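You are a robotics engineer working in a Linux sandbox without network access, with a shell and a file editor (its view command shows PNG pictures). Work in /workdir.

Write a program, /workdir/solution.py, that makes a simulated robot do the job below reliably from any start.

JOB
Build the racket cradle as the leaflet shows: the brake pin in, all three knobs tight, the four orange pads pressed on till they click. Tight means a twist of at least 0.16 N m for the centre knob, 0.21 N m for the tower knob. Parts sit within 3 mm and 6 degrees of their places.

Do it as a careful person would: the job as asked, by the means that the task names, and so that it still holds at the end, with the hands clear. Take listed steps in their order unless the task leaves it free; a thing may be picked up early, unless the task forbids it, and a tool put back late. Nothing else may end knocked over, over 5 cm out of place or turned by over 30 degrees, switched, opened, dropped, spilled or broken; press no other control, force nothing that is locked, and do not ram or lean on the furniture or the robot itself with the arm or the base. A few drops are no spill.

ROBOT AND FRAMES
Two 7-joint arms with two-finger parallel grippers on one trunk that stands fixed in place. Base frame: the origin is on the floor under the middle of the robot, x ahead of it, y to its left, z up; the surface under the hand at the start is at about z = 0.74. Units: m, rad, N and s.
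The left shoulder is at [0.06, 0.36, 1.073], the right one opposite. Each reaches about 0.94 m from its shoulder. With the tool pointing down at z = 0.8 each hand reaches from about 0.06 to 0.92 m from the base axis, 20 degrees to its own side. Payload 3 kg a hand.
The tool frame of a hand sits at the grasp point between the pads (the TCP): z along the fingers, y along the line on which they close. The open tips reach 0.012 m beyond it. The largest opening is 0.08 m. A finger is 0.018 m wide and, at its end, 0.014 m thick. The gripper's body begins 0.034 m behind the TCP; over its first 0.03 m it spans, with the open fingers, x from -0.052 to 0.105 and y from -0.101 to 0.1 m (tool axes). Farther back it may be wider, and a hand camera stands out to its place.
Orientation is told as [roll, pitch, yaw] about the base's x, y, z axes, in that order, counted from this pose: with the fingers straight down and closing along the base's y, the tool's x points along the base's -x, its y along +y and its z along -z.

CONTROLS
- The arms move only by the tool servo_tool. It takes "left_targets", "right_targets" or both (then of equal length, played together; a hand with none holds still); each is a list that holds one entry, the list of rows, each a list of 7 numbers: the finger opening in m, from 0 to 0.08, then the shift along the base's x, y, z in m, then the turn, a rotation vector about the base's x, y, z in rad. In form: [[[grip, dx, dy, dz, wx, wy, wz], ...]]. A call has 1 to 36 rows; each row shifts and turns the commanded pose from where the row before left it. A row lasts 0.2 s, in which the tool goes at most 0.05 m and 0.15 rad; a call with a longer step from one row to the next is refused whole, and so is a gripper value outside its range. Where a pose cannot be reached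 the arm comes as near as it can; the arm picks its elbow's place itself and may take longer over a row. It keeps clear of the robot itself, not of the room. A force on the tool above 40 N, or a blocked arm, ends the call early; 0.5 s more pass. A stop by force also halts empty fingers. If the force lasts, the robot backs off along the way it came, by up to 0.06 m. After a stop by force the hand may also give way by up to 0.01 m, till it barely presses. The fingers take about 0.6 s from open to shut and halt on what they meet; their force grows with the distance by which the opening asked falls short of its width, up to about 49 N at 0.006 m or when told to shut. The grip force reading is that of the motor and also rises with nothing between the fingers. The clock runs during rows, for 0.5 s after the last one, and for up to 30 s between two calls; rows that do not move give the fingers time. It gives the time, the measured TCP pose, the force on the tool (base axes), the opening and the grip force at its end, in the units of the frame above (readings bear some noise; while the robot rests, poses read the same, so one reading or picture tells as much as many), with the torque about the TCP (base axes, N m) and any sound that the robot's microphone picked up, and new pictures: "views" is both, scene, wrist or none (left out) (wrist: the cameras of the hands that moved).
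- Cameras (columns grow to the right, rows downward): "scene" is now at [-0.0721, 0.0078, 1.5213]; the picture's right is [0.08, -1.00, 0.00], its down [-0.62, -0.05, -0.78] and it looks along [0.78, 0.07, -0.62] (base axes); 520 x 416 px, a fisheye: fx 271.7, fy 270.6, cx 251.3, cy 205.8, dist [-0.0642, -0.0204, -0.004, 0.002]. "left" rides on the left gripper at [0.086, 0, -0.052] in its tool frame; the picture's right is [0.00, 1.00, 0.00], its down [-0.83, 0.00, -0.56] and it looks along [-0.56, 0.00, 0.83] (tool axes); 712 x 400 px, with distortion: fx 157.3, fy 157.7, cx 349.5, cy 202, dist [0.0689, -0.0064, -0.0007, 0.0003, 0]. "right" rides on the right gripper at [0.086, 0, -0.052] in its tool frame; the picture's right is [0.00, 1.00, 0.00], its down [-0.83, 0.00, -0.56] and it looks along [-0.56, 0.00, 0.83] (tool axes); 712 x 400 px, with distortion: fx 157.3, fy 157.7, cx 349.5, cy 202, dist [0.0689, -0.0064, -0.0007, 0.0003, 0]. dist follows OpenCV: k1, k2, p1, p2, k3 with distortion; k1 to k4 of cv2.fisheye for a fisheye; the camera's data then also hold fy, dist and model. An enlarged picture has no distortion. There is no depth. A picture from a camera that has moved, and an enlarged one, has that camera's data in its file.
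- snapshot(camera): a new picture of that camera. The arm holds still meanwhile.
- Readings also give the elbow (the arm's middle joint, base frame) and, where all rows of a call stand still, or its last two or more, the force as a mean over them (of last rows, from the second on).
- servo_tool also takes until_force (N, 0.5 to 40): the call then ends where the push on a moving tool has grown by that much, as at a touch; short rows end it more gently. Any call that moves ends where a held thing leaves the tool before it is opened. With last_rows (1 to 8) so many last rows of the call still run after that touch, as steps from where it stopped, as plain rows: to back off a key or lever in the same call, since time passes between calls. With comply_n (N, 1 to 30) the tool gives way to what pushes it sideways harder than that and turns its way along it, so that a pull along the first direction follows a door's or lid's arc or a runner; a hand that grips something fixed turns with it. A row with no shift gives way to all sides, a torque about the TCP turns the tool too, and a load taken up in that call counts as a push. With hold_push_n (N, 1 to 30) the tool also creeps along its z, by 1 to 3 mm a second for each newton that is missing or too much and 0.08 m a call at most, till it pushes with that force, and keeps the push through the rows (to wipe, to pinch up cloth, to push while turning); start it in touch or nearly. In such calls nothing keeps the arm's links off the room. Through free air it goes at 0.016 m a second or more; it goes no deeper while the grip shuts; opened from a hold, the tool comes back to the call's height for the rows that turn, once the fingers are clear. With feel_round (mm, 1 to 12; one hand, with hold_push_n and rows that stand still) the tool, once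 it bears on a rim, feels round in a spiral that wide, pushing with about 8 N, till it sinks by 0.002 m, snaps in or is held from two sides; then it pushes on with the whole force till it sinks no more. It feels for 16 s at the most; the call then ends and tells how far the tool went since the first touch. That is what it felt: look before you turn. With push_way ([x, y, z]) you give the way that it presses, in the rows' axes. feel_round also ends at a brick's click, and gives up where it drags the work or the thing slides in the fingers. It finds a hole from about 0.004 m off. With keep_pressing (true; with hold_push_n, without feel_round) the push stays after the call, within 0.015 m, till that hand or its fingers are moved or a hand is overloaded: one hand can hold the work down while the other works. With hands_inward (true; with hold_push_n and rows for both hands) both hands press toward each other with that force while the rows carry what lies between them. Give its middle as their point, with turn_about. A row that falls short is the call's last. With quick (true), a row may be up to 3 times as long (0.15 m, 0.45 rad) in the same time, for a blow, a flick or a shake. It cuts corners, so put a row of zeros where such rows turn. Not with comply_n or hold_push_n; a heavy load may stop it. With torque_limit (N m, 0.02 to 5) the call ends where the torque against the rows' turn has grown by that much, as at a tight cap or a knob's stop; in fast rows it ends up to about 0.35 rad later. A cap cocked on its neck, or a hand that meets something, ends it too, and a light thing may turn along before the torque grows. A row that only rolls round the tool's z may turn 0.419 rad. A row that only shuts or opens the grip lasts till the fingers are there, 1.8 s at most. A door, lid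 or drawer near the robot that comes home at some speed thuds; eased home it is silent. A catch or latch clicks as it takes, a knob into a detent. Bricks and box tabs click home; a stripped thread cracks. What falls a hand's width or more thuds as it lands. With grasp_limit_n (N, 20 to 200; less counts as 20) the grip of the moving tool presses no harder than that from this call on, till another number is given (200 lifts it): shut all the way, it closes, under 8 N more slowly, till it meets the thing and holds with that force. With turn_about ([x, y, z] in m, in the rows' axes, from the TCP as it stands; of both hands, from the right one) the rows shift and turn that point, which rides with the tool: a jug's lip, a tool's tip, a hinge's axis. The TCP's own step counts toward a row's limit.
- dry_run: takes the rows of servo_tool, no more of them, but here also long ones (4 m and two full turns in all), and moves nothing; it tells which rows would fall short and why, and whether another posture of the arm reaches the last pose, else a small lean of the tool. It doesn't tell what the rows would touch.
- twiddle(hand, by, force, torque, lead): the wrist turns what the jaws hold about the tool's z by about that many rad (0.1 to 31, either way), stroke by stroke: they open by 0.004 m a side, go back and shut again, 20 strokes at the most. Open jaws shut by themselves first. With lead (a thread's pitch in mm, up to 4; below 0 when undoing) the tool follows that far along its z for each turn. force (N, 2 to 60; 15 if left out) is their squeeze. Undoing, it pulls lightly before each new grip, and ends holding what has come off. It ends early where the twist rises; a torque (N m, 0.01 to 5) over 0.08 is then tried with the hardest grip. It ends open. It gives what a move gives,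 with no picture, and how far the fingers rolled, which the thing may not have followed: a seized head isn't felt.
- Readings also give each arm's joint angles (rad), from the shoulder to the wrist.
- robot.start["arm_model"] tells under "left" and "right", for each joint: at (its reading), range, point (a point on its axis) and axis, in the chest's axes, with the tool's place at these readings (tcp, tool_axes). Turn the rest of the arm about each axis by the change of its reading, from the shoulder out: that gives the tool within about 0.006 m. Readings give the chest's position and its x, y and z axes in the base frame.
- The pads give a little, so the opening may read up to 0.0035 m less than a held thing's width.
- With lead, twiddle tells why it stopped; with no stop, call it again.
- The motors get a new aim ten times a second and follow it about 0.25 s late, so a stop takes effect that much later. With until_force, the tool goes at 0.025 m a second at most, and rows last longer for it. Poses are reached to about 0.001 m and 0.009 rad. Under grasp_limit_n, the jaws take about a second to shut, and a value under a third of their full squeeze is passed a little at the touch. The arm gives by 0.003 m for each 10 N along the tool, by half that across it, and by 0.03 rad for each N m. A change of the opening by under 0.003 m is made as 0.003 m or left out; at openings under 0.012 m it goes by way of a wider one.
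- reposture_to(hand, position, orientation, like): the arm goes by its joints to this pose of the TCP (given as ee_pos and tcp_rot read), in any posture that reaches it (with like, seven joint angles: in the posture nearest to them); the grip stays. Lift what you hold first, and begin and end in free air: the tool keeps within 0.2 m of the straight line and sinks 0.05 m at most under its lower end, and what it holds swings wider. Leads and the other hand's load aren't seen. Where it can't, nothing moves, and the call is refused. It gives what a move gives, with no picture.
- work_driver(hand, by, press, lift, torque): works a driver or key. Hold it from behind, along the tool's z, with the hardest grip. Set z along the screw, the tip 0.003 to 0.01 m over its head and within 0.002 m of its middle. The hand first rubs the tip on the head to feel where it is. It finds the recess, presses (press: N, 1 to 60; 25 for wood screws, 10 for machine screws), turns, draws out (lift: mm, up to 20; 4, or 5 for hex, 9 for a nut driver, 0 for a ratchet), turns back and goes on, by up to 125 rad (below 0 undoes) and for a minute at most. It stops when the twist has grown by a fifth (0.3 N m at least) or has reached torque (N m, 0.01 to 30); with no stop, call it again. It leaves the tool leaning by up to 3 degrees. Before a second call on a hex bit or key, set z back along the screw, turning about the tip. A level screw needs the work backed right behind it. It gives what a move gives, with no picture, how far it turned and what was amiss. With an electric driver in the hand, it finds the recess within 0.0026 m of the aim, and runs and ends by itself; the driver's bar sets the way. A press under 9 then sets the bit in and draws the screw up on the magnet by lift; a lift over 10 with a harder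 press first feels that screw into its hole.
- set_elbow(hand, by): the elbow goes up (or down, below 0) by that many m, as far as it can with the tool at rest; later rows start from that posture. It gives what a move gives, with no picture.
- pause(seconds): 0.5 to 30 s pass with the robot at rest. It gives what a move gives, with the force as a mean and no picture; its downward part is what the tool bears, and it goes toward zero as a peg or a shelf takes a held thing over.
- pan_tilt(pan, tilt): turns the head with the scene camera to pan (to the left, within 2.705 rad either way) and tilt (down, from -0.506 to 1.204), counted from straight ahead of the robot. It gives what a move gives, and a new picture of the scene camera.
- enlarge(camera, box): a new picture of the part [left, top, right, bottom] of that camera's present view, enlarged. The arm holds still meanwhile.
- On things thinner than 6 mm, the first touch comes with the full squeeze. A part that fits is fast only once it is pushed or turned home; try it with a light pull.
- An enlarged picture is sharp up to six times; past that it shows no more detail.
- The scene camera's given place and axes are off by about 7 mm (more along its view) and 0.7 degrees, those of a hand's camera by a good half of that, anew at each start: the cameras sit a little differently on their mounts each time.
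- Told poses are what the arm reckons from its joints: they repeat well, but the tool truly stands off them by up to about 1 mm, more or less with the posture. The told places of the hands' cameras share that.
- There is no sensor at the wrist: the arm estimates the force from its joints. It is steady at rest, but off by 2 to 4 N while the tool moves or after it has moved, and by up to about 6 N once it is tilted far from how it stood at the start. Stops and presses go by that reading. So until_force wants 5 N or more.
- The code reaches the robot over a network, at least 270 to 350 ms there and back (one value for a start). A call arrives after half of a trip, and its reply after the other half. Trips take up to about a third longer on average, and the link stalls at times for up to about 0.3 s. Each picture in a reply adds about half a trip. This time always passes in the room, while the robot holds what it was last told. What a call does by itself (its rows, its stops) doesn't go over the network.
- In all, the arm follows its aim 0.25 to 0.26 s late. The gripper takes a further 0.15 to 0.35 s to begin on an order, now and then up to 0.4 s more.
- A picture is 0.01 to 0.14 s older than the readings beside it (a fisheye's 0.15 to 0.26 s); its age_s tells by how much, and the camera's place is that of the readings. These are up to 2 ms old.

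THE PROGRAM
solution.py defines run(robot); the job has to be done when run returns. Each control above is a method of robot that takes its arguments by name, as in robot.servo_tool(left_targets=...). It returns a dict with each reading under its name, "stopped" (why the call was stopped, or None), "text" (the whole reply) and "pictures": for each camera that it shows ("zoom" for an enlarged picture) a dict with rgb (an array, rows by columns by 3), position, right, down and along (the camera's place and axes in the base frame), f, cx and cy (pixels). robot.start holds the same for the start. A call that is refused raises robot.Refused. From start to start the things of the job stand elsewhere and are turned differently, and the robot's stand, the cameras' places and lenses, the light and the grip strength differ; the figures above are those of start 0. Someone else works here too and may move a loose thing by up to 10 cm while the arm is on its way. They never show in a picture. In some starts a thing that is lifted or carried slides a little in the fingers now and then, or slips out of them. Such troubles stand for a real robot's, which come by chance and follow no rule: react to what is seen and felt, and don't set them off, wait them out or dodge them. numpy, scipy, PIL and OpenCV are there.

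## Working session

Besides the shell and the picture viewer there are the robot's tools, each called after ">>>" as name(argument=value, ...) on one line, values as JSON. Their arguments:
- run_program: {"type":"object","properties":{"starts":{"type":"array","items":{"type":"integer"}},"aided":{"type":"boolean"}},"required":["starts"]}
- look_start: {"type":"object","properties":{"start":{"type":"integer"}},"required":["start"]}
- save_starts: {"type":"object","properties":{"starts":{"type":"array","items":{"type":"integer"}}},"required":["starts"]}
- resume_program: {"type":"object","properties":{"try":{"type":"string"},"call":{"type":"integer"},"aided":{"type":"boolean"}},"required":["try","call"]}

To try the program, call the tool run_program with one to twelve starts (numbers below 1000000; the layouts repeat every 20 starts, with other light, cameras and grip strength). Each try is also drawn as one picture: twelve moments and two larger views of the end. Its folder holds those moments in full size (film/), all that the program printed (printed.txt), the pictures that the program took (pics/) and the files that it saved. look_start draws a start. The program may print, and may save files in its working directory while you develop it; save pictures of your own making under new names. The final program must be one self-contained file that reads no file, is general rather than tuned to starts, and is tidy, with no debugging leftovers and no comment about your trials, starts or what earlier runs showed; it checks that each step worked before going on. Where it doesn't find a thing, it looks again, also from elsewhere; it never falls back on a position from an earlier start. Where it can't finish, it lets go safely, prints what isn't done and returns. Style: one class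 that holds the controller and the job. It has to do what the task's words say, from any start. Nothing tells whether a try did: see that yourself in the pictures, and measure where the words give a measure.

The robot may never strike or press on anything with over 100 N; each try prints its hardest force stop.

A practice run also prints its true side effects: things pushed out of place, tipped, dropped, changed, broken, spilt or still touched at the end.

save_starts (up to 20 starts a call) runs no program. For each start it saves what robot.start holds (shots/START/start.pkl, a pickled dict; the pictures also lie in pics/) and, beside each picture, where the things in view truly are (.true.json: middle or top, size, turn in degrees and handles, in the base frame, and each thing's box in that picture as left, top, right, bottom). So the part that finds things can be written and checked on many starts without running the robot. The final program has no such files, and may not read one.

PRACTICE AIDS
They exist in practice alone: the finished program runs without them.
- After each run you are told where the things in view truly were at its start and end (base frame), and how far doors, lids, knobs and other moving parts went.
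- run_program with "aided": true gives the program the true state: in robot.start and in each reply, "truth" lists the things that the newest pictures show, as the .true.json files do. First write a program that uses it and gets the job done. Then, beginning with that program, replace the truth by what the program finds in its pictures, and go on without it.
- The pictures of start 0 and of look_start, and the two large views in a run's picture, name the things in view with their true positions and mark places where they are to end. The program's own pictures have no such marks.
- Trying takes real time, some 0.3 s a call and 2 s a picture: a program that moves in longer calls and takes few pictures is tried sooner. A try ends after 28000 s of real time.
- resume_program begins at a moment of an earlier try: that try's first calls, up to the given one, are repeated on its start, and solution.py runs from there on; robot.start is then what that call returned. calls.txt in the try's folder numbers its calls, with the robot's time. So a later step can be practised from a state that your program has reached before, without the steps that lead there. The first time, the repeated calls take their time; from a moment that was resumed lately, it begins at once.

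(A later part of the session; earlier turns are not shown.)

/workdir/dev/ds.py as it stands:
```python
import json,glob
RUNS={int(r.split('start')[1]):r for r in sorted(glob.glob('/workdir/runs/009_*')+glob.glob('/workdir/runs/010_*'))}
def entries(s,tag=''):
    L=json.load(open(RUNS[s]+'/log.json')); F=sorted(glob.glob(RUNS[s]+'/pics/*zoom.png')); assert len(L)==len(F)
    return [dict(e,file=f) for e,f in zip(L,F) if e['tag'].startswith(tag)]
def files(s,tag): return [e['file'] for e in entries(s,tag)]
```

```bash
cd /workdir && sed -n 431,850p src/f_job.py
```

```text
    def free_spots(self, part, toward):
        """Clear, level places between the trays, the best for a stop on the way to a point first."""
        heights = height_map(self.without(part))
        room = min(part.shape.radius, 100) + 22
        level = (widened(heights, room) + widened(-heights, room) < 1) & (heights < TABLE + 10)
        spots = np.argwhere(level[::10, ::10]) * 10 * CELL + MAP_CORNER
        sides = sorted(centre(tray)[1] for tray in self.things if tray.kind in TRAYS)
        spots = spots[(spots[:, 0] > max(self.bounds[0, 0] + room + 20, 290)) & (spots[:, 1] > sides[0] - 80)
                      & (spots[:, 1] < sides[1] + 80)]
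        far = np.max([norm(spots - hand.chain.points[1, :2]) for hand in self.hands], 0)
        costs = norm(spots - centre(part)[:2]) + 0.5 * norm(spots - toward[:2]) + 4 * np.maximum(far - 740, 0)
        chosen = []
        for spot in spots[np.argsort(costs)]:
            if len(chosen) < 9 and all(norm(spot - other) > 70 for other in chosen):
                chosen.append(spot)
        return chosen

    def stopover(self, part, seats):
        """A plan that puts the part down on the table where it can be taken better, or at least more upright."""
        shape, others = part.shape, self.without(part)
        grips = grips_of(part, HOLDS[part.kind], height_map(others))
        roll = rot(0, 0, np.arctan2(*part.pose[2, :2]) if is_round(part.kind) and 0.25 < lean(part.pose) < 2.9 else 0)
        turns = likenesses(part.kind)[:, :3, :3]
        rests = [(rest, period) for rest, period in shape.rests if part.kind != 'pin' or abs(rest[2, 2]) < 0.01]
        for (rest, period), spot in itertools.product(rests if grips else [], self.free_spots(part, seats[0, :3, 3])):
            for yaw in np.arange(0, max(period, 0.1), np.pi / 6):
                axes = rot(0, 0, yaw) @ rest
                for tips in ([(0, 0, 0)], 0.27 * np.r_[np.eye(3)[:2], -np.eye(3)[:2]]):
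                    places = np.array([resting(shape, axes @ rot(*tip) @ roll @ turn, spot, others)
                                       for tip in tips for turn in turns])
                    plan = self.plan(part, places, 2, others=others, grips=grips)
                    if plan:
                        break
                there = copied(part, pose=resting(shape, axes, spot, others))
                if plan and (lean(there.pose) < lean(part.pose) - 0.8
                             or self.plan(there, seats, FITS[part.kind].slack, others=others)):
                    return plan
        return None

    # Handling

    def take(self, part, plan):
        """Grips the part as planned, after a last look at it from between the fingers."""
        hand, grip = plan.hand, plan.grip
        hand.opening = grip.opening
        lead = max(55, 10 + overlap(self.ground(6), apply(grip.tool, hand_points(grip.opening))))
        self.travel(hand, shifted(grip.tool, lead * UP))
        view, others, seen = self.picture(hand, centre(part), part.shape.radius + 15), self.without(part), copied(part)
        slide(view, seen, 6, others)
        refine([view], seen, [2, 2, 0.5, 0.001, 0.001, 0.001], reaches_for(view, seen, 1.5), others)
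        if shown_share(view, seen, others) > 0.3 and agreement(view, seen, others) < 0.25:
            part.score, self.lost_at = 0.0, centre(part)
            raise RuntimeError(f'the {part.kind} has moved')
        goal = shifted(grip.tool, (centre(seen) - centre(part)) * (1, 1, 0))
        part.pose = shifted(part.pose, goal[:3, 3] - grip.tool[:3, 3])
        if self.feel_down(hand, shifted(goal, 10 * UP), step=5) > 2.5 or self.feel_down(hand, goal, step=2.5) > 2.5:
            self.lift(hand, 50)
            raise RuntimeError(f'the fingers met something above the {part.kind}')
        self.jaws(hand, 0, grasp_limit_n=20 if part.kind in SOFT else 200)
        if not -(8 if part.kind in SOFT else 5.5) < self.width(hand) - grip.width < 2.5:
            self.jaws(hand, grip.opening)
            self.lift(hand, 50)
            raise RuntimeError(f'the fingers missed the {part.kind}')
        grasp = inverse(self.tool(hand)) @ part.pose
        line = grasp[:3, :3] @ part.pose[:3, :3].T @ goal[:3, 1]
        grasp = turned(grasp, swing(line, Y), apply(grasp, grip.point))
        hand.grasp = shifted(grasp, -apply(grasp, grip.point)[1] * Y)
        hand.held, hand.held_width, hand.room = part, self.width(hand), grip.opening
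        self.things, hand.source = others, part.pose
        self.gauge_grasp(hand)
        if not self.draw_up(hand, 15):
            self.let_go(hand)
            raise RuntimeError(f'the {part.kind} is caught')

    def gauge_grasp(self, hand):
        """Measures the part just gripped; as its height is still known, this also tells how the camera misjudges depth."""
        expected, hand.bias = apply(hand.grasp, hand.held.shape.middle), np.zeros(3)
        self.measure_grasp(hand)
        seen, axes = apply(hand.grasp, hand.held.shape.middle), self.tool(hand)[:3, :3]
        way = unit(seen - hand.camera[:3, 3])
        weighted = axes @ way / np.square([0.7, 0.7, 0.35])
        hand.bias = way * np.clip(weighted @ axes @ (seen - expected) / (weighted @ axes @ way + 0.1), -4, 4)
        hand.grasp = shifted(hand.grasp, -hand.bias)

    def let_go(self, hand, away=45):
        """Opens the fingers and lifts them clear; the part is taken to stay where it was held."""
        part, hand.held = hand.held, None
        part.pose = self.tool(hand) @ hand.grasp
        self.things.append(part)
        self.jaws(hand, hand.room)
        self.lift(hand, away)
        return part

    def measure_grasp(self, hand):
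        """Finds how the part sits in the fingers now; it may have slid or swung about the line between the pads."""
        part, tool = hand.held, self.tool(hand)
        view = self.picture(hand, apply(tool @ hand.grasp, part.shape.middle), min(part.shape.radius + 8, 110))
        view.screens = view.screens[:1]
        trials = [(0, 0, 0, 0)] + [(0.06, x, z, turn) for x, z, turn in
                                   [(0, 4, 0), (0, 8, 0), (4, 0, 0), (-4, 0, 0), (0, -4, 0), (0, 0, 0.12), (0, 0, -0.12),
                                    (0, 0, 0.3), (0, 0, -0.3)]]
        before, across = shifted(hand.grasp, hand.bias), 0.02 if part.kind in SOFT else 0.5
        best, best_score = tool @ before, 0.3
        for handicap, x, z, turn in trials:
            trial = copied(part, pose=tool @ shifted(turned(before, turn * Y, np.zeros(3)), (x, 0, z)), carrier=hand)
            doubt = [3, across, 3, 0.02, 0.1, 0.02] if handicap else [2, across, 2, 0.01, 0.03, 0.02]
            refine([view], trial, doubt, reaches_for(view, trial, 2.5 if handicap else 1.5), axes=tool[:3, :3])
            score = agreement(view, trial, []) - handicap
            if score > best_score:
                best, best_score = trial.pose, score
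            if best_score > 0.62:
                break
        hand.grasp = shifted(inverse(tool) @ best, -hand.bias)

    def put_down(self, part, plan):
        """Takes the part to a place on the table."""
        hand = plan.hand
        self.take(part, plan)
        self.travel(hand, shifted(plan.seat @ inverse(hand.grasp), 30 * UP))
        self.measure_grasp(hand)
        self.set_down(hand, shifted(plan.seat, plan.early * UP))

    def set_down(self, hand, pose):
        goal = pose @ inverse(hand.grasp)
        floor = overlap(self.ground(2), apply(goal, hand_points(hand.room, hand.held_width)))
        self.feel_down(hand, shifted(goal, max(8, floor + 1) * UP), step=5)
        self.feel_down(hand, shifted(goal, max(-1, floor + 0.5) * UP), force=6, step=1.5)
        self.let_go(hand)

    def carry_along(self, thing, pose):
        """Gives a thing of the cradle a new pose, and moves all that sits on it."""
        for other in self.things:
            if other.carrier is thing:
                self.carry_along(other, pose @ inverse(thing.pose) @ other.pose)
        thing.pose = pose

    def track(self, view, thing, doubt):
        """Measures a thing of the cradle anew, if the view bears it out."""
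        others, trial = self.without(thing), copied(thing)
        height, tilt = (0.1, 0.003) if thing.kind == 'arm' else (0.02, 2e-4)
        if doubt > 3:
            slide(view, trial, 2 * doubt, others)
        refine([view], trial, [doubt, doubt, height, tilt, tilt, doubt / 120], reaches_for(view, trial, doubt + 1), others)
        seen = agreement(view, trial, others) > 0.35
        if seen:
            self.carry_along(thing, trial.pose)
        return seen

    def find_cradle(self, hand):
        """Measures the base and the bar on it from above; if they have been moved, finds them again."""
        for offset in ((-40, 0, 260), (-70, 0, 390), (-50, 190, 300), (-50, -190, 300)):
            view = self.look(hand, centre(self.base), np.array(offset), 0.75 * offset[2])
            if not self.track(view, self.base, 6):
                found = detect(view, 'base', self.loose(), self.bounds, 0.3)
                if not found:
                    continue
                self.carry_along(self.base, found[0].pose)
            for bar in self.of('bar'):
                if bar.carrier:
                    self.track(view, bar, 5)
            return
        raise LookupError('the base is not to be seen')

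    def insert(self, hand, carrier, seat):
        """Lowers the held part onto its rod or into its hole and lets go; the seat is given in the carrier's frame."""
        fit = FITS[hand.held.kind]

        def above(height):
            return shifted(carrier.pose @ seat @ inverse(hand.grasp), height * UP)

        def height():
            return self.tool(hand)[2, 3] - above(0)[2, 3]

        for _ in range(4):
            self.aim_at(hand, carrier, apply(carrier.pose @ seat, np.zeros(3)) + fit.entry * UP, above(fit.entry + 25))
            self.travel(hand, above(fit.entry + 22))
            self.measure_grasp(hand)
            end = max(fit.short - 1, 1 + overlap(self.ground(2), apply(above(0), hand_points(hand.room, hand.held_width))))
            if end > fit.on or not self.reaches(hand, above(end), self.ground(2)):
                raise RuntimeError(f'the {hand.held.kind} has slid too far in the fingers')
            self.move(hand, above(fit.entry + 14), step=6)
            self.feel_down(hand, above(fit.entry + 5), step=3)
            self.feel_down(hand, above(end), step=2)
            if height() > fit.on:
                self.play(hand, [self.tool(hand)] * 2, hold_push_n=8, feel_round=4, push_way=[0, 0, -1])
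                if max(fit.on, end + 3) < height() < fit.entry - 3:
                    self.feel_down(hand, shifted(self.tool(hand), (end - height()) * UP), force=10, step=2)
            if height() < fit.on + 1 or not self.draw_up(hand, fit.entry + 12 - height()):
                part = self.let_go(hand, 20 if is_round(hand.held.kind) else 35)
                part.carrier, part.seat = carrier, seat
                return part
        raise RuntimeError(f'the {hand.held.kind} does not go on')

    def aim_at(self, hand, carrier, point, hover):
        """Measures the carrier with the hand as it will stand over the point, but drawn aside so that the point shows."""
        ground, points = self.ground(10), self.outline_points(hand)
        back, aside = unit(cross(hover[:3, 1], UP)), unit(hover[:3, 1] * (1, 1, 0))
        screens = [Record(shape=hand_shape(self.width(hand)), pose=np.eye(4)), copied(hand.held, pose=hand.grasp)]
        options = []
        for by, side, up in itertools.product((65, 30, 0, -40), (0, -45, 45, -90, 90), (15, 60)):
            pose = shifted(hover, by * back + side * aside + up * UP)
            pose = shifted(pose, np.clip(10 + overlap(ground, apply(pose, points)), 0, 100) * UP)
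            view = Record(**vars(hand.lens), pose=pose @ hand.camera,
                          screens=[copied(screen, pose=pose @ screen.pose) for screen in screens])
            shown = apply(carrier.pose, visible_edges(view, carrier, self.things)[:, :3])
            way = unit(point - view.pose[:3, 3])
            worth = np.exp(-norm(shown - point) / 40).sum() * (way @ view.pose[:3, 2] > 0.78) * way[2] ** 2
            options.append((-worth / (1 + norm((pose - hover)[:3, 3]) / 150), pose))
        pose = next((pose for _, pose in sorted(options, key=lambda option: option[0])
                     if self.reaches(hand, pose, ground)), hover)
        for _ in range(2):
            self.travel(hand, pose)
            before = carrier.pose
            if self.track(self.picture(hand, point - 15 * UP, 110 if carrier is self.base else 60), carrier, 2):
                return
            self.find_cradle(hand)
            change = carrier.pose @ inverse(before)
            pose, point = change @ pose, apply(change, point)

    def height_over(self, part):
        """Looks at a part on its rod and tells how far it stands above its seat; None if it isn't there."""
        hand, seat = self.busy or self.hand_near(centre(part)), part.carrier.pose @ part.seat
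        others, entry, middle = self.without(part), FITS[part.kind].entry, apply(seat, part.shape.middle)
        outward = unit((seat[:3, 3] - centre(self.base) - (1, 0, 0)) * (1, 1, 0))
        tips, tilt = ((0, -0.05, -0.1), 0.04) if part.kind in TIPPING else ((0,), 0.02)
        for side in (cross(UP, outward), outward, -cross(UP, outward)):
            view = self.look(hand, middle, 130 * UP + 85 * side, max(part.shape.radius + 25, 60))
            self.track(view, part.carrier, 2)
            seat = part.carrier.pose @ part.seat
            trials = [copied(part, pose=shifted(turned(seat, tip * seat[:3, 1], middle * (1, 1, 0) + seat[2, 3] * UP), up * UP))
                      for tip in tips for up in np.arange(0, entry + 4, 2.0)]
            trials.sort(key=lambda trial: -edge_support(view, trial, others, 2.0)[0])
            for trial in trials[:3]:
                refine([view], trial, [0.8, 0.8, 3, tilt, tilt, 0.3 if is_round(part.kind) else 0.06],
                       reaches_for(view, trial, 2.5), others)
            best = max(trials[:3], key=lambda trial: rate([view], trial, others))
            if best.score > SURE and norm((best.pose - seat)[:2, 3]) < 3:
                part.pose = best.pose
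                return centre(best)[2] - middle[2]
        return None

    def from_above(self, point, opening, sweep=(0,)):
        """A hand and an upright pose at a point in which it has room, also when turned by the angles of the sweep."""
        options = []
        for hand in self.hands:
            ground, roomy, outer = self.ground(2), self.ground(6), hand_points(opening)
            for yaw in np.arange(24) * np.pi / 12:
                tools = np.array([frame(point, tool_axes(yaw + angle)) for angle in sweep])
                points = np.vstack([apply(tool, outer) for tool in tools])
                rise = max(0, overlap(ground, points) + 1)
                cost = rise + max(0, overlap(roomy, points)) / 20 + self.effort(hand, tools).max()
                options.append((cost + (hand is not self.busy), rise, hand, tools, ground))
        for cost, rise, hand, tools, ground in sorted(options, key=lambda option: option[0]):
            if cost < 20 and all(self.reaches(hand, tool, ground) for tool in tools):
                return hand, shifted(tools[0], rise * UP)
        raise RuntimeError('no hand has room there')

    def press(self, top, opening, force):
        """Presses on the top of a part with the fingertips."""
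        hand, tool = self.from_above(top + 14 * UP, opening)
        hand.opening = opening
        self.travel(hand, shifted(tool, (35 if opening else 12) * UP))
        self.feel_down(hand, shifted(tool, UP), step=4)
        self.feel_down(hand, shifted(tool, -20 * UP), force=force, step=1)
        self.lift(hand, 40)

    def tighten(self, knob, height):
        """Runs a knob down its thread, in strokes that keep the fingers clear of its neighbours, till the twist rises."""
        opening = 2 * knob.shape.corners[:, 0].max() + 15
        hand, tool = self.from_above(apply(knob.pose, (0, 0, 16)) - height * UP, opening, np.linspace(0, -STROKE, 5))
        hand.opening = opening
        self.travel(hand, shifted(tool, (height + 25) * UP))
        self.feel_down(hand, shifted(tool, (height + 10) * UP), step=4)
        self.feel_down(hand, shifted(tool, height * UP), step=2.5)
        for count in range(1, 36):
            reply = self.call('twiddle', hand=hand.name, by=STROKE, force=25, torque=TIGHT, lead=PITCH)
            hand.opening = self.width(hand)
            if 'torque asked for' in reply['text']:
                break
            self.move(hand, shifted(tool, max(0, height - count * PITCH * STROKE / (2 * np.pi)) * UP))
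        self.lift(hand, 25)
        return 'torque asked for' in reply['text']

    # The job

    def fetch(self, kind, carrier, seat):
        """Gets a part of the kind into a hand, held so that it can go to its seat."""
        slack, short = FITS[kind].slack, FITS[kind].short
        for _ in range(6):
            seats = shifted(carrier.pose @ seat, short * UP) @ likenesses(kind)
            self.search(kind)
            parts = [part for part in self.loose(kind) if part.score > SURE]
            plans = [self.plan(part, seats, slack) for part in parts]
            index = min(range(len(parts)), key=lambda i: plans[i].cost if plans[i] else BLOCKED + lean(parts[i].pose))
            part = self.inspect(plans[index].hand if plans[index] else self.hand_near(centre(parts[index])), parts[index])
            plan = self.plan(part, seats, slack)
            if plan:
                self.take(part, plan)
                return plan
            plan = self.stopover(part, seats)
            if not plan:
                raise RuntimeError(f'no way is found to take the {kind}')
            self.put_down(part, plan)
        raise RuntimeError(f'the {kind} could not be brought to hand')

    def mount(self, kind, carrier, place, yaw=0.0):
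        """Puts a part on its seat, given in the frame of the thing that carries it, and makes sure that it sits."""
        upright, part = frame(place, rot(0, 0, yaw)), None
        for _ in range(8):
            try:
                if not (part and part.carrier):
                    plan, self.clicks = self.fetch(kind, carrier, upright), 0
                    part = self.insert(plan.hand, carrier, inverse(carrier.pose) @ shifted(plan.seat, -FITS[kind].short * UP))
                return self.secure(part, upright)
            except RuntimeError as setback:
                print(f'{kind}: {setback}; trying again')
                self.recover()
        raise LookupError(f'the {kind} could not be put on')

    def secure(self, part, upright):
        """Checks that a part sits on its seat, and presses or screws it home as its kind needs."""
        kind, tight = part.kind, False
        for attempt in range(5):
            height = self.height_over(part)
            if height is None:
                self.find_cradle(self.busy)
                height = self.height_over(part)
            if height is None:
                part.carrier, self.lost_at, self.things = None, centre(part), self.without(part)
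                raise RuntimeError(f'the {kind} is not on its seat')
            fast = tight if kind in KNOBS else self.clicks > 0 or attempt > 2 if kind == 'pad' else True
            if fast and height < (3 if kind in TIPPING else 2):
                return part
            if height > FITS[kind].entry - 3 or attempt == 4:
                break
            if kind in KNOBS:
                tight = self.tighten(part, height)
                self.flatten(part)
            else:
                point, opening = PRESSES[kind]
                top = apply(part.carrier.pose @ upright, point) + height * UP
                self.press(top, opening, 22 + 5 * attempt if kind == 'pad' else 12 + 6 * attempt)
        part.carrier, part.score = None, 1.0
        raise RuntimeError(f'the {kind} is stuck above its seat')

    def flatten(self, knob):
        """Notes that what lies under a tightened knob lies flat."""
        for thing in self.things:
            if thing.kind in TIPPING and thing.carrier and norm((thing.pose - knob.pose)[:2, 3]) < 10:
                thing.pose = thing.carrier.pose @ thing.seat

    def recover(self):
        """Puts what a hand still holds back where it was taken, or else on a free spot."""
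        for hand in self.hands:
            part = hand.held
            if not part:
                continue
            ground = self.ground(2)
            places = [hand.source] + [resting(part.shape, axes, spot, self.things)
                                      for spot in self.free_spots(part, centre(self.base))[:3]
                                      for axes in (hand.source[:3, :3], (self.tool(hand) @ hand.grasp)[:3, :3])]
            for place in places:
                tool = shifted(place @ inverse(hand.grasp), 6 * UP)
                if (hand.held and apply(place, part.shape.corners)[:, 2].min() < TABLE + 16
                        and overlap(ground, apply(tool, self.outline_points(hand))) < 0 and self.reaches(hand, tool, ground)):
                    try:
                        self.travel(hand, shifted(tool, 35 * UP))
                        self.set_down(hand, place)
                    except RuntimeError as setback:
                        print(f'{part.kind}: {setback}')
            if hand.held:
                self.feel_down(hand, frame(self.tool(hand)[:3, 3] * (1, 1, 0) + TABLE * UP, self.tool(hand)[:3, :3]))
                self.let_go(hand)

    def steps(self):
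        """The leaflet's steps in their order: each names a part, finds what carries it and gives its seat there."""
        def base():
            return self.base

        def bar():
            return self.of('bar')[0]

        steps = [('ring', base, (0, 0, 40), 0), ('bar', base, (0, 0, 49), 0), ('pin', base, (55, 0, 22), 0),
                 ('centre knob', base, (0, 0, 61), 0)]
        for kind, x, z in (('block', 149, 12), ('arm', 160, 62), ('support', 160, 72), ('tower knob', 160, 84)):
            steps += [(kind, bar, (x, 0, z), 0), (kind, bar, (-x, 0, z), HALF_TURN)]
        return steps + [('pad', lambda i=i: self.of('arm')[i], (-66.4, y, 40.6), 0) for i in (0, 1) for y in (-88.5, 88.5)]

    def build(self):
        steps = self.steps()
        try:
            self.survey()
            steps = steps[sum(bool(thing.carrier) for thing in self.things):]
            self.find_cradle(self.busy)
            while steps:
                kind, carrier, place, yaw = steps[0]
                self.mount(kind, carrier(), place, yaw)
                steps.pop(0)
        except (LookupError, RuntimeError, self.robot.Refused) as trouble:
            print(f'Stopped: {trouble}. Not done: {", ".join(step[0] for step in steps)}.')
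            self.recover()
        try:
            if self.busy:
                self.park(self.busy)
        except RuntimeError as setback:
            print(f'The hand could not be drawn back: {setback}')
        if not steps:
            print('The cradle is built.')


def run(robot):
    CradleBuilder(robot).build()
```

```bash
cd /workdir && cat dev/appendix.py dev/st.py dev/mk.py dev/ed.py dev/lg.py dev/show.py; nproc; free -g; ls runs | tail -30; ls shots
```

```text
# ---- development appendix (not part of the final program)
import functools, os, pickle, time, traceback
STOP_AFTER = None
LOG = open('log.txt', 'w')
DEPTH = [0]


def say(*a):
    print('  ' * DEPTH[0] + ' '.join(str(x) for x in a), file=LOG, flush=True)


def ps(T):
    R = T[:3, :3]
    return '(%.1f %.1f %.1f | yaw %.1f lean %.1f)' % (*T[:3, 3], np.degrees(np.arctan2(R[1, 0], R[0, 0])), np.degrees(lean(T)))


def ts(T):
    R = T[:3, :3]
    return '(%.1f %.1f %.1f | yaw %.1f slant %.1f)' % (*T[:3, 3], np.degrees(np.arctan2(-R[0, 1], R[1, 1])), np.degrees(slant(T)))


def short(x):
    if isinstance(x, Record):
        if hasattr(x, 'chain'): return x.name
        if hasattr(x, 'kind'): return '%s%s s%.2f' % (x.kind, ps(x.pose), getattr(x, 'score', 0))
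        if hasattr(x, 'grip'): return 'plan[%s c%.2f take%s w%d o%d early%.1f seat%s]' % (x.hand.name, x.cost, ts(x.grip.tool), x.grip.width, x.grip.opening, x.early, ps(x.seat))
        return 'rec'
    if isinstance(x, np.ndarray):
        return (ts(x) if x[2, 2] < -0.3 else ps(x)) if x.shape == (4, 4) else str(np.round(x, 1).tolist()) if x.size < 7 else 'arr%s' % (x.shape,)
    if isinstance(x, (float, np.floating)): return '%.2f' % x
    if isinstance(x, (list, tuple)): return '[' + ', '.join(short(y) for y in x[:5]) + ']'
    if callable(x): return 'fn'
    return str(x)


def draw(v, things, scale=1):
    im = np.ascontiguousarray((255 * (v.rgb / 255) ** .75).astype(np.uint8)[:, :, ::-1])
    for t in things:
        E = visible_edges(v, t, things)
        if not len(E): continue
        m = match_edges(v, t.pose, E, 2)
        for u, w, d in zip(m.pixels, m.weight, m.miss):
            cv2.circle(im, tuple(int(x) for x in u * 16), 14, (255, 255, 0) if w > .2 and abs(d) < 1.2 else (255, 0, 255), -1, cv2.LINE_AA, 4)
    return im


class Dev(CradleBuilder):
    count = 0
    pending = None
    usual = set('clock|chest position|chest axes|head pan, tilt'.split('|')) | {a + b for a in ('left_', 'right_') for b in 'ee_pos|tcp_rot|force|torque|gripper_width|grip_force|joint angles|elbow'.split('|')}
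    shots = []

    def __init__(self, robot):
        if robot.start['clock'] > 1:
            self.robot, self.readings = robot, dict(robot.start)
        else:
            super().__init__(robot)

    def flush(self):
        if self.pending:
            v, tag = self.pending
            held = [copied(h.held, pose=v.screens[0].pose @ h.grasp) for h in self.hands if h.held and h.name == v.hand]
            rec = dict(n=v.n, tag=tag, hand=v.hand, mount=inverse(v.told) @ v.pose, tool=v.screens[0].pose, width=v.width, tint=v.tint, call=v.call, truth=v.truth,
                       things=[(t.kind, t.pose.copy(), t.score, bool(t.carrier)) for t in self.things], held=[(t.kind, t.pose) for t in held], bounds=self.bounds)
            self.shots.append(rec)
            pickle.dump(self.shots, open('shots.pkl', 'wb'))
            self.pending = None

    def call(self, control, **a):
        self.flush()
        Dev.count += 1
        try:
            r = super().call(control, **a)
        except Exception as e:
            say('#%d' % Dev.count, control, 'REFUSED', e)
            raise
        self.last = r
        if control != 'enlarge':
            n = a.get('hand') or ('left' if 'left_targets' in a else 'right')
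            h = self.left if n == 'left' else self.right
            rows = a.get(n + '_targets', [[]])[0]
            opts = {k: v for k, v in a.items() if not k.endswith('targets') and k not in ('hand', 'like', 'position', 'orientation')}
            extra = [l for l in r['text'].split('\n') if l.strip() and (l.split(':')[0] not in self.usual) and not l.startswith(('truth', 'stopped')) and 'joints allow' not in l and 'mean force' not in l and 'stops so far' not in l]
            say('#%d t%.0f' % (Dev.count, r['clock']), control[:7], n[0], len(rows), opts or '', ts(self.tool(h)), 'w%.1f' % self.width(h),
                'F%s' % np.round(r[n + '_force']).astype(int).tolist(), 'Tz%.2f' % r[n + '_torque'][2], 'q3 %.2f ey%.0f' % (r[n + '_joint angles'][2], r[n + '_elbow'][1] * 1000), (r['stopped'] or '').replace('the force on the tool changed by as much as was asked', 'TOUCH').split('; the commanded')[0], ' | '.join(extra)[:400])
        return r

    def picture(self, hand, *a, **k):
        v = super().picture(hand, *a, **k)
        v.n, v.hand, v.width, v.tint, v.call, v.truth = len(self.shots), hand.name, self.width(hand), hand.tint, Dev.count, self.last.get('truth')
        tag = '/'.join(f.name for f in traceback.extract_stack() if f.name not in ('wrapped', 'picture', 'run', 'build', 'look', 'mount') and 'solution' in f.filename)
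        self.pending = v, tag
        say('#%d picture %d' % (Dev.count, v.n), tag)
        if v.truth:
            now = {(t['name'].split()[-1], tuple(np.round(np.array(t['centre']) * 1000).astype(int).tolist()), int(t['yaw']), int(t['tilt'])) for t in v.truth if 'centre' in t}
            if getattr(Dev, 'truths', None) and now - Dev.truths: say('TRUE', '; '.join('%s %s y%d t%d' % t for t in now - Dev.truths))
            Dev.truths = getattr(Dev, 'truths', set()) | now
        return v

    def mount(self, kind, *a, **k):
        self.flush()
        n = sum(bool(t.carrier) for t in self.things)
        state = {k: v for k, v in vars(self).items() if k not in ('robot', 'last', 'pending')}
        state['readings'] = {k: v for k, v in self.readings.items() if k not in ('pictures', 'truth')}
        pickle.dump(state, open('state_%04d.pkl' % Dev.count, 'wb'))
        say('=== STEP', n, kind, 'resume at call', Dev.count, 'cpu %.0f' % time.process_time())
        if STOP_AFTER is not None and n >= STOP_AFTER:
            raise LookupError('dev stop')
        return super().mount(kind, *a, **k)

    def survey(self):
        if self.robot.start['clock'] > 1:
            import glob
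            def miss(f):
                r = pickle.load(open(f, 'rb'))['readings']
                return sum(np.abs(np.subtract(r[k], self.robot.start[k])).sum() for k in ('left_joint angles', 'right_joint angles')) + abs(r['clock'] - self.robot.start['clock']) / 1000
            RESUME = min(glob.glob('/workdir/runs/*_%s/state_*.pkl' % os.getcwd().split('_')[-1])[::-1], key=miss)
            say('resumed from', RESUME, miss(RESUME))
            vars(self).update(pickle.load(open(RESUME, 'rb')))
            self.readings.update(self.robot.start)
            Dev.count = int(RESUME[-8:-4])
            for t in self.things: t.shape = SHAPES[t.kind]
            for h in self.hands: h.bias = getattr(h, 'bias', np.zeros(3))
            self.clicks = 0
            for t in self.things:
                if t.kind in TIPPING and t.carrier and getattr(t, 'seat', None) is None:
                    x = np.sign(apply(inverse(t.carrier.pose), t.pose[:3, 3])[0])
                    t.seat = frame((160 * x, 0, 62 if t.kind == 'arm' else 72), rot(0, 0, 0 if x > 0 else np.pi))
            for t in self.of('tower knob'):
                if t.carrier: self.flatten(t)
            return
        super().survey()
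        for h in self.hands: say('mount', h.name, np.round(h.mount[:3, 3], 2), np.round(rotvec(h.mount[:3, :3]) * 1000, 1), h.tint)
        say('bounds', self.bounds.round().tolist())
        for t in self.things: say('  found', short(t))


def traced(name):
    f = getattr(Dev, name)

    @functools.wraps(f)
    def wrapped(self, *a, **k):
        say('>', name, *[short(x) for x in a])
        DEPTH[0] += 1
        t = time.process_time()
        try:
            r = f(self, *a, **k)
        except Exception as e:
            say('!', type(e).__name__, e)
            raise
        finally:
            DEPTH[0] -= 1
        after = [short(x) for x in a if isinstance(x, Record) and hasattr(x, 'kind')] if name in AFTER else []
        if name == 'measure_grasp': after = [ps(self.tool(a[0]) @ a[0].grasp), 'in tool', np.round(a[0].grasp[:3, 3], 2), np.round(np.degrees(rotvec(a[0].grasp[:3, :3] @ FINGERS_DOWN)), 1)]
        if name == 'gauge_grasp': after = ['bias', np.round(a[0].bias, 2), 'in tool', np.round(a[0].grasp[:3, 3], 2)]
        if r is not None or after or time.process_time() - t > 1:
            say('<', name, '' if r is None else short(r), *after, 'cpu %.1f' % (time.process_time() - t) if time.process_time() - t > 1 else '')
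        return r
    setattr(Dev, name, wrapped)


AFTER = ('inspect', 'track', 'height_over', 'take')
QUIET = set('arrive draw_up check_hold has_room reaches legs route swing_to call tool joints width play move feel_down lift jaws ground posture_for outline_points routes picture hand_near of loose without effort new_hand carry_along steps build travel look flush survey free_spots'.split())
for _name in [n for n in dir(CradleBuilder) if not n.startswith('_') and n not in QUIET and callable(getattr(CradleBuilder, n)) and not isinstance(vars(CradleBuilder).get(n), staticmethod)]:
    traced(_name)


def run(robot):
    dev = Dev(robot)
    try:
        dev.build()
    except Exception:
        say(traceback.format_exc())
        print(traceback.format_exc()[-700:])
    dev.flush()
    for t in dev.things: say('  end', short(t))
    import resource
    print('calls', Dev.count, 'clock %.0f' % dev.readings['clock'], 'cpu %.0f' % time.process_time(), 'MB', resource.getrusage(0).ru_maxrss // 1000)
"""offline: load a pickled state into a builder with a fake robot: c=state('014_start0',80)"""
exec(open('/workdir/dev/t12.py').read().split("if __name__")[0])
exec(open('/workdir/dev/appendix.py').read().split('def draw')[0].replace("open('log.txt', 'w')","sys.stdout"))
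def state(run,call):
    R=Fake(int(run.split('start')[1])%20); c=CradleBuilder(R); vars(c).update(pickle.load(open('/workdir/runs/%s/state_%04d.pkl'%(run,call),'rb')))
    for t in c.things: t.shape=SHAPES[t.kind]
    for h in c.hands: R.q[h.name]=c.joints(h); R.ch[h.name]=h.chain
    return c
"""mk.py [final] [resume=path] [stop=n] : builds solution.py from src"""
import sys,glob,subprocess
code=''.join(open(f).read() for f in sorted(glob.glob('/workdir/src/*.py')))
open('/workdir/build.py','w').write(code)
a=dict(x.split('=') if '=' in x else (x,1) for x in sys.argv[1:])
if 'final' not in a:
    app=open('/workdir/dev/appendix.py').read()
    if 'resume' in a: app=app.replace('RESUME = None','RESUME = %r'%('/workdir/runs/'+a['resume']))
    if 'stop' in a: app=app.replace('STOP_AFTER = None','STOP_AFTER = '+a['stop'])
    code+=app
    if 'extra' in a: code+=open('/workdir/dev/'+a['extra']).read()
compile(code,'solution.py','exec')
open('/workdir/solution.py','w').write(code)
print('built',len(code.split('\n')),'lines',a)
"""tiny edit helpers: with Ed('f_job') as e: e.rep(old,new); e.swap(start,end,new)"""
class Ed:
    def __init__(s,n): s.p='/workdir/'+(n if '.' in n else 'src/'+n+'.py')
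    def __enter__(s): s.s=open(s.p).read(); return s
    def __exit__(s,t,*a):
        if t is None: open(s.p,'w').write(s.s)
    def rep(s,a,b,n=1):
        assert s.s.count(a)>=1,('missing',a)
        assert n==0 or s.s.count(a)==n,('count',s.s.count(a),a)
        s.s=s.s.replace(a,b)
    def swap(s,a,b,new):
        i=s.s.index(a); j=s.s.index(b,i+1); s.s=s.s[:i]+new+s.s[j:]
"""lg.py RUN [from step] [to step] [v]: condensed log"""
import sys,re
L=open('/workdir/runs/%s/log.txt'%sys.argv[1]).read().split('\n')
a=int(sys.argv[2]) if len(sys.argv)>2 else -1; b=int(sys.argv[3]) if len(sys.argv)>3 else 99; v='v' in sys.argv[4:]
step=-1
for l in L:
    s=l.strip()
    m=re.match(r'=== STEP (\d+)',s)
    if m: step=int(m.group(1))
    if not a<=step<=b or s.startswith(('end ','found ')): continue
    if s.startswith('>') and not s.startswith(('> put_down','> stopover','> press','> tighten','> recover','> find_cradle','> overlook')): continue
    if s.startswith(('< overlook','< fetch','< mount','< from_above','< take','< let_go','< inspect pin(')) and not v: continue
    if s.startswith('#'):
        if 'picture' in s:
            if v: print(s)
            continue
        plain=re.match(r'#\d+ t\d+ (repostu|servo_t) \w \d+  \(',s)
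        if plain and not v and re.search(r'ey-?\d+ *$',s): continue
        s=re.sub(r' q3 \S+ ey\S+','',s).replace("'until_force'","uf").replace('servo_t ','')
    s=s.replace(' | ','|').replace('yaw ','y').replace('slant ','s').replace('lean ','l')
    print(s[:330])
"""show.py run n1 n2 ... [raw] : overlays of the program's belief after each of these pictures -> /tmp/a.png"""
import sys,pickle
exec(open('/workdir/dev/vis.py').read())
def shot(run,n):
    d=glob.glob('/workdir/runs/'+run)[0]; S=pickle.load(open(d+'/shots.pkl','rb')); F=sorted(glob.glob(d+'/pics/*zoom.png'),key=lambda f:int(f.split('/')[-1].split('_')[0]))
    F=F[len(F)-len(S):] if len(F)>len(S) else F
    e=S[n]; v=view_of(picture(F[n]),e['mount']); v.e=e; v.masks=colour_masks(v,e['tint'])
    v.screens=[Record(kind='hand',shape=hand_shape(e['width']),pose=e['tool'])]
    v.things=[]
    for k,p,s,c in e['things']:
        t=thing_of(k,p); t.score=s; t.carrier=c or None; v.things.append(t)
    v.held=[thing_of(k,p) for k,p in e['held']]
    return v
if __name__=='__main__':
    run=sys.argv[1]; ims=[]; ns=[a for a in sys.argv[2:] if a[0].isdigit()]
    ns=[i for a in ns for i in (range(int(a.split('-')[0]),int(a.split('-')[1])+1) if '-' in a else [int(a)])]
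    for n in ns:
        v=shot(run,n); im=overlay(v,[] if 'raw' in sys.argv else v.things+v.held,scale=2 if len(ns)==1 else 1,label='label' in sys.argv)
        for c,w in (((0,0,0),3),((255,255,255),1)): cv2.putText(im,'%d %s'%(n,v.e['tag']),(4,14),0,.5,c,w)
        ims.append(im)
    grid(ims,'/tmp/a.png',cols=1 if len(ns)==1 else 2 if len(ns)<7 else 3,scale=1 if len(ns)<7 else .7)
2
               total        used        free      shared  buff/cache   available
Mem:               3           0           3           0           0           3
Swap:              0           0           0
010_start2
010_start3
010_start5
010_start6
010_start7
010_start8
010_start9
011_start0
011_start1
012_start0
012_start1
013_start1
014_start0
014_start1
015_start1
016_start1
017_start1
018_start1
019_start1
020_start1
021_start1
022_start1
023_start0
023_start2
023_start3
023_start4
023_start5
023_start6
023_start7
023_start8
0
1
10
11
12
13
14
15
16
17
18
19
2
3
4
5
6
7
8
9
```

```bash
cd /workdir && cat dev/t12.py dev/vis.py dev/stats.py; ls runs/023_start5 | head -40; python dev/lg.py 023_start5 6 7 | cut -c1-230 | head -70
```

```text
"""offline: random travels with a fake robot that follows min-norm IK"""
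exec(open('/workdir/dev/vis.py').read())
import pickle
class Fake:
    class Refused(Exception): pass
    def __init__(s,n):
        s.start=pickle.load(open(f'/workdir/shots/{n}/start.pkl','rb')); s.ch={h:arm_chain(s.start['arm_model'][h],s.start) for h in('left','right')}
        s.q={h:np.array(s.start[h+'_joint angles']) for h in s.ch}; s.n=[0,0]; s.ey=[]
    def reply(s,h):
        T,P,_=forward(s.ch[h],s.q[h]); s.ey.append(P[3][1])
        return {h+'_ee_pos':T[:3,3]/1e3,h+'_tcp_rot':Rotation.from_matrix(T[:3,:3]@FINGERS_DOWN).as_euler('xyz'),h+'_joint angles':s.q[h],'stopped':None,'text':''}
    def servo_tool(s,**a):
        h='left' if 'left_targets' in a else 'right'; T=forward(s.ch[h],s.q[h])[0]; s.n[0]+=1
        for r in a[h+'_targets'][0]:
            T=frame(T[:3,3]+np.array(r[1:4])*1e3,rot(*r[4:])@T[:3,:3]); p=solve(s.ch[h],s.q[h],T,-.01)
            if p: s.q[h]=p.joints
        return dict(s.reply(h),**{h+'_gripper_width':r[0]})
    def reposture_to(s,hand,like,**a):
        s.q[hand]=np.array(like); s.n[1]+=1; return s.reply(hand)
if __name__=='__main__':
  R=Fake(0); c=CradleBuilder(R); c.things=true_things(0)+[thing_of('leaflet',frame((765,120,740)))]; c.bounds=np.array([(287,-600),(1100,746.)])
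  rng=np.random.default_rng(0); bad=0; n=0; t0=time.process_time()
  for i in range(300):
    h=c.hands[i//5%2]; y=rng.uniform(-50,520) if h is c.left else rng.uniform(-400,330)
    G=frame((rng.uniform(300,780),y,rng.uniform(850,1000)),tool_axes(rng.uniform(-3.1,3.1),rng.choice([0,0,0.3,-.3,.7])))
    if not c.reaches(h,G,c.ground(10)) or overlap(c.ground(10),apply(G,hand_points(80)))>-8: continue
    n+=1
    try: c.travel(h,G)
    except RuntimeError as e: bad+=1; print(e,c.tool(h)[:3,3].round(),c.joints(h).round(2),G[:3,3].round(),elbow_up(h.chain,G).joints.round(2))
  print(n,bad,R.n,max(R.ey),(time.process_time()-t0)/n)
"""offline helpers: loads src pieces, data set views, truth things, overlays"""
import sys,glob,json,time
sys.path.insert(0,'/workdir/dev')
exec(compile(''.join(open(f).read() for f in sorted(glob.glob('/workdir/src/*.py'))),'/workdir/build.py','exec'))
open('/workdir/build.py','w').write(''.join(open(f).read() for f in sorted(glob.glob('/workdir/src/*.py'))))
from ds import *
from truth import truth
NAME={'cradle base':'base','thrust ring':'ring','turntable bar':'bar','brake pin':'pin','tower block':'block','shoulder arm':'arm','head support':'support','centre knob':'centre knob','tower knob':'tower knob','shoulder pad':'pad'}
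def picture(f):
    j=json.load(open(f.replace('.png','.json'))); j['rgb']=np.ascontiguousarray(cv2.imread(f)[:,:,::-1]); return j
def load(e,mount=np.eye(4)):
    v=view_of(picture(e['file']),mount); v.e=e; return v
def true_things(s,flat=True):
    out=[]
    for t in truth(s):
        if t['name'] not in NAME or (flat and t['tilt']>1): continue
        k=NAME[t['name']]; R=rot(0,0,np.radians(t['yaw'])); c=np.array(t['centre'])*1e3; p=c-R@SHAPES[k].middle
        p[2]=740 if p[2]<744 else 748
        th=thing_of(k,frame(p,R)); th.true=t; out.append(th)
    return out
def overlay(v,things,scale=1,label=False,gamma=.75):
    im=np.ascontiguousarray(cv2.resize((255*(v.rgb/255)**gamma).astype(np.uint8),None,fx=scale,fy=scale,interpolation=cv2.INTER_CUBIC)[:,:,::-1])
    for t in things:
        E=visible_edges(v,t,things)
        if not len(E): continue
        m=match_edges(v,t.pose,E,2)
        for u,w,d in zip(m.pixels,m.weight,m.miss):
            cv2.circle(im,tuple(int(x) for x in ((u+.5)*scale-.5)*16),14,(255,255,0) if w>.2 and abs(d)<1.2 else (255,0,255),-1,cv2.LINE_AA,4)
        if label:
            u=project(v,centre(t))*scale; cv2.putText(im,t.kind[:7]+(' %.2f'%t.score if hasattr(t,'score') else ''),(int(u[0])+8,int(u[1])),0,.42,(0,0,0),3); cv2.putText(im,t.kind[:7]+(' %.2f'%t.score if hasattr(t,'score') else ''),(int(u[0])+8,int(u[1])),0,.42,(255,255,255),1)
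    return im
def grid(ims,out,cols=2,scale=1):
    ims=list(ims); h=max(i.shape[0] for i in ims); w=max(i.shape[1] for i in ims)
    ims=[cv2.copyMakeBorder(i,0,h-i.shape[0],0,w-i.shape[1],0) for i in ims]
    while len(ims)%cols: ims.append(ims[0]*0)
    cv2.imwrite(out,cv2.resize(np.vstack([np.hstack(ims[i:i+cols]) for i in range(0,len(ims),cols)]),None,fx=scale,fy=scale,interpolation=cv2.INTER_AREA))
def prep(e,tint=None,m=np.eye(4)):
    v=load(e,m); v.tint=TABLE_TINT if tint is None else tint; v.masks=colour_masks(v,v.tint)
    v.screens=[Record(kind='hand',shape=hand_shape(e['width']*1e3),pose=np.array(e['tool']))]; return v
"""stats.py RUNPREFIX: per start the steps that needed feel_round / presses, heights, errors"""
import sys,glob,re,collections
for d in sorted(glob.glob('/workdir/runs/%s_start*'%sys.argv[1]),key=lambda d:int(d.split('start')[1])):
    out=[];cur=None
    for l in open(d+'/log.txt'):
        s=l.strip(); m=re.match(r'=== STEP (\d+) (.*) resume',s)
        if m: cur=[m.group(2).replace('centre ','c').replace('tower ','t')[:5]]; out.append(cur)
        if cur is None: continue
        if 'feel_round' in s:
            m=re.search(r'first touch: \[(.*?)\]',s); v=[float(x)*1000 for x in m.group(1).split(',')] if m else [0,0,0]
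            cur.append('f%.1f'%((v[0]**2+v[1]**2)**.5))
        if s.startswith('> press'): cur.append('P')
        if s.startswith('> put_down'): cur.append('D')
        if s.startswith('> recover'): cur.append('R')
        if 'heard' in s: cur.append(s.split('heard: ')[1].split()[0][:2].upper())
        if s.startswith('< height_over'):
            w=s.split()[2]; cur.append('h%.1f'%float(w) if re.match(r'-?\d',w) else 'h?')
    print(d.split('/')[-1],' | '.join(' '.join(c[:12]) for c in out))
calls.txt
film
film.png
log.txt
pics
printed.txt
shots.pkl
solution.py
state_0032.pkl
state_0071.pkl
state_0096.pkl
state_0126.pkl
state_0212.pkl
state_0239.pkl
state_0267.pkl
state_0599.pkl
state_0640.pkl
state_0666.pkl
state_0691.pkl
=== STEP 6 arm resume at call 267 cpu 22
< plan plan[left c1.61 take(589.2 491.0 761.8|y86.4 s22.9) w48 o62 early0.1 seat(329.3 270.8 850.0|y127.8 l0.0)]
< plan plan[left c2.18 take(521.4 560.4 761.8|y-11.1 s22.9) w40 o54 early0.7 seat(329.3 270.8 850.0|y127.8 l0.0)]
< inspect arm(579.1 491.6 746.8|y176.4 l0.3) s0.78 arm(579.1 491.6 746.8|y176.4 l0.3) s0.78
> stopover arm(579.1 491.6 746.8|y176.4 l0.3) s0.78 arr(1, 4, 4)
< plan plan[left c1.63 take(589.0 490.9 761.4|y86.4 s0.3) w48 o62 early0.0 seat(851.1 460.0 740.0|y0.0 l0.0)]
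< plan plan[left c1.86 take(854.1 460.0 753.8|y180.0 s22.9) w40 o54 early0.2 seat(329.3 270.8 850.0|y127.8 l0.0)]
< stopover plan[left c1.63 take(589.0 490.9 761.4|y86.4 s0.3) w48 o62 early0.0 seat(851.1 460.0 740.0|y0.0 l0.0)]
> put_down arm(579.1 491.6 746.8|y176.4 l0.3) s0.78 plan[left c1.63 take(589.0 490.9 761.4|y86.4 s0.3) w48 o62 early0.0 seat(851.1 460.0 740.0|y0.0 l0.0)]
#276 t686 l 9 {uf: 7.0} (588.5 491.9 771.5|y86.4 s0.4) w61.6 F[0, 2, 0] Tz-0.10
#277 t687 l 5 {uf: 7.0} (588.8 490.8 761.4|y86.4 s0.4) w61.6 F[1, 1, 0] Tz-0.08
#278 t689 l 1 {'grasp_limit_n': 200} (588.7 490.8 761.5|y86.5 s0.4) w47.6 F[0, 0, 2] Tz-0.01
TRUE arm (609, 490, 776) y176 t0
< measure_grasp  (578.3 492.3 747.2|y176.2 l0.4) in tool [-0.82 10.52 14.27] [ -0.4   0.4 -89.6]
< gauge_grasp  bias [ 0.35  0.08 -0.15] in tool [-1.18 10.44 14.42]
#280 t692 l 5 {uf: 14} (589.1 491.3 776.9|y86.5 s0.3) w47.6 F[1, 1, -1] Tz0.00
TRUE arm (819, 461, 798) y0 t1
< measure_grasp  (849.7 459.4 769.9|y0.2 l0.5) in tool [-1.86  8.91 14.38] [ -0.5   0.  -89.9]
#283 t699 l 5 {uf: 7.0} (841.9 461.4 761.7|y-89.7 s0.6) w47.6 F[1, 1, 0] Tz-0.04
#284 t701 l 6 {uf: 6} (843.2 461.9 753.5|y-90.1 s0.5) w47.6 F[1, 2, -2] Tz0.00
< plan plan[left c1.98 take(521.4 560.4 761.8|y-11.1 s22.9) w40 o54 early0.7 seat(329.3 270.8 850.0|y127.8 l0.0)]
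< plan plan[left c2.59 take(842.0 460.0 753.7|y-90.2 s31.5) w48 o62 early0.0 seat(329.3 270.8 850.0|y127.8 l0.0)]
TRUE arm (822, 461, 768) y0 t0
< inspect arm(519.2 559.4 750.3|y-11.6 l6.2) s0.77 arm(519.2 559.4 750.3|y-11.6 l6.0) s0.77
> stopover arm(519.2 559.4 750.3|y-11.6 l6.2) s0.77 arr(1, 4, 4)
< stopover  cpu 4.9
! RuntimeError no way is found to take the arm
> recover
< plan plan[left c2.59 take(842.0 460.0 753.7|y-90.2 s31.5) w48 o62 early0.0 seat(329.3 270.8 850.0|y127.8 l0.0)]
< inspect arm(853.5 461.3 738.9|y-0.1 l0.1) s0.80 arm(853.5 461.3 738.9|y-0.1 l0.1) s0.80
> stopover arm(853.5 461.3 738.9|y-0.1 l0.1) s0.80 arr(1, 4, 4)
< plan plan[left c2.46 take(843.5 461.3 753.2|y89.9 s0.1) w48 o62 early0.0 seat(851.1 460.0 740.0|y0.0 l0.0)]
< plan plan[left c1.86 take(854.1 460.0 753.8|y180.0 s22.9) w40 o54 early0.2 seat(329.3 270.8 850.0|y127.8 l0.0)]
< stopover plan[left c2.46 take(843.5 461.3 753.2|y89.9 s0.1) w48 o62 early0.0 seat(851.1 460.0 740.0|y0.0 l0.0)]
> put_down arm(853.5 461.3 738.9|y-0.1 l0.1) s0.80 plan[left c2.46 take(843.5 461.3 753.2|y89.9 s0.1) w48 o62 early0.0 seat(851.1 460.0 740.0|y0.0 l0.0)]
#300 t740 l 9 {uf: 7.0} (843.2 461.8 763.3|y89.8 s0.2) w61.6 F[1, 0, -2] Tz0.06
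#301 t742 l 5 {uf: 7.0} (843.4 462.1 753.0|y90.2 s0.4) w61.6 F[1, 1, -1] Tz0.03
#302 t744 l 1 {'grasp_limit_n': 200} (843.5 462.2 753.1|y90.2 s0.4) w47.6 F[1, 1, -1] Tz-0.01
< measure_grasp  (852.7 461.9 739.1|y-0.1 l0.2) in tool [ 0.44 -9.18 14.05] [ 0.3  0.7 90.3]
< gauge_grasp  bias [-0.02  0.01  0.01] in tool [ 0.46 -9.19 14.04]
#304 t747 l 5 {uf: 14} (843.4 462.4 768.4|y90.2 s0.4) w47.6 F[1, 0, -3] Tz-0.07
TRUE arm (821, 460, 799) y0 t0
< measure_grasp  (851.5 460.0 770.2|y-0.0 l0.5) in tool [ 0.53 -9.72 14.27] [ 0.5  0.9 90.2]
#307 t750 l 5 {uf: 7.0} (841.5 460.5 761.6|y90.2 s0.9) w47.6 F[2, 1, -1] Tz0.13
#308 t752 l 6 {uf: 6} (841.2 460.4 754.0|y90.2 s0.9) w47.6 F[1, 2, -1] Tz0.01
< plan plan[left c1.85 take(854.0 460.1 753.8|y180.0 s22.9) w40 o54 early0.0 seat(329.3 270.8 850.0|y127.8 l0.0)]
TRUE arm (820, 459, 768) y0 t0
< inspect arm(851.5 459.2 739.0|y-0.2 l0.1) s0.76 arm(851.5 459.2 739.0|y-0.2 l0.1) s0.76
> stopover arm(851.5 459.2 739.0|y-0.2 l0.1) s0.76 arr(1, 4, 4)
< plan plan[left c2.43 take(841.5 459.3 753.3|y89.8 s0.1) w48 o62 early0.0 seat(851.1 460.0 740.0|y0.0 l0.0)]
< plan plan[left c1.86 take(854.1 460.0 753.8|y180.0 s22.9) w40 o54 early0.2 seat(329.3 270.8 850.0|y127.8 l0.0)]
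< stopover plan[left c2.43 take(841.5 459.3 753.3|y89.8 s0.1) w48 o62 early0.0 seat(851.1 460.0 740.0|y0.0 l0.0)]
> put_down arm(851.5 459.2 739.0|y-0.2 l0.1) s0.76 plan[left c2.43 take(841.5 459.3 753.3|y89.8 s0.1) w48 o62 early0.0 seat(851.1 460.0 740.0|y0.0 l0.0)]
#317 t778 l 9 {uf: 7.0} (841.5 460.2 764.3|y89.7 s0.4) w61.6 F[1, 0, 0] Tz-0.05
#318 t780 l 5 {uf: 7.0} (840.7 459.7 752.9|y90.2 s0.5) w61.6 F[1, 0, 0] Tz-0.04
#319 t781 l 1 {'grasp_limit_n': 200} (840.7 459.6 753.2|y90.2 s0.3) w47.6 F[2, 0, 0] Tz-0.10
TRUE arm (820, 460, 768) y0 t0
< measure_grasp  (850.6 460.2 739.3|y-0.2 l0.2) in tool [-0.54 -9.88 13.95] [ 0.1  0.3 90.4]
< gauge_grasp  bias [-0.05  0.01  0.02] in tool [-0.49 -9.89 13.93]
#321 t784 l 5 {uf: 14} (841.0 459.6 767.9|y90.2 s0.4) w47.6 F[1, 0, -2] Tz-0.02
TRUE arm (820, 460, 799) y0 t1
< measure_grasp  (850.5 461.0 769.4|y-0.0 l0.7) in tool [-1.08 -9.74 13.94] [-0.1  0.5 90.2]
#324 t787 l 5 {uf: 7.0} (841.9 458.6 763.2|y90.2 s0.5) w47.6 F[1, 2, 0] Tz-0.04
#325 t789 l 7 {uf: 6} (841.4 458.5 753.3|y90.2 s0.4) w47.6 F[0, 1, 2] Tz0.08
< plan plan[left c1.87 take(854.2 459.7 753.9|y180.0 s22.9) w40 o54 early0.0 seat(329.3 270.8 850.0|y127.8 l0.0)]
< inspect arm(851.5 458.4 738.8|y-0.2 l0.2) s0.76 arm(851.5 458.4 738.8|y-0.2 l0.2) s0.76
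> stopover arm(851.5 458.4 738.8|y-0.2 l0.2) s0.76 arr(1, 4, 4)
< plan plan[left c2.44 take(841.5 458.5 753.3|y89.8 s0.2) w48 o62 early0.0 seat(851.1 460.0 740.0|y0.0 l0.0)]
< plan plan[left c1.86 take(854.1 460.0 753.8|y180.0 s22.9) w40 o54 early0.2 seat(329.3 270.8 850.0|y127.8 l0.0)]
< stopover plan[left c2.44 take(841.5 458.5 753.3|y89.8 s0.2) w48 o62 early0.0 seat(851.1 460.0 740.0|y0.0 l0.0)]Traceback (most recent call last):
  File "/workdir/dev/lg.py", line 21, in <module>
    print(s[:330])
    ~~~~~^^^^^^^^^
BrokenPipeError: [Errno 32] Broken pipe
```

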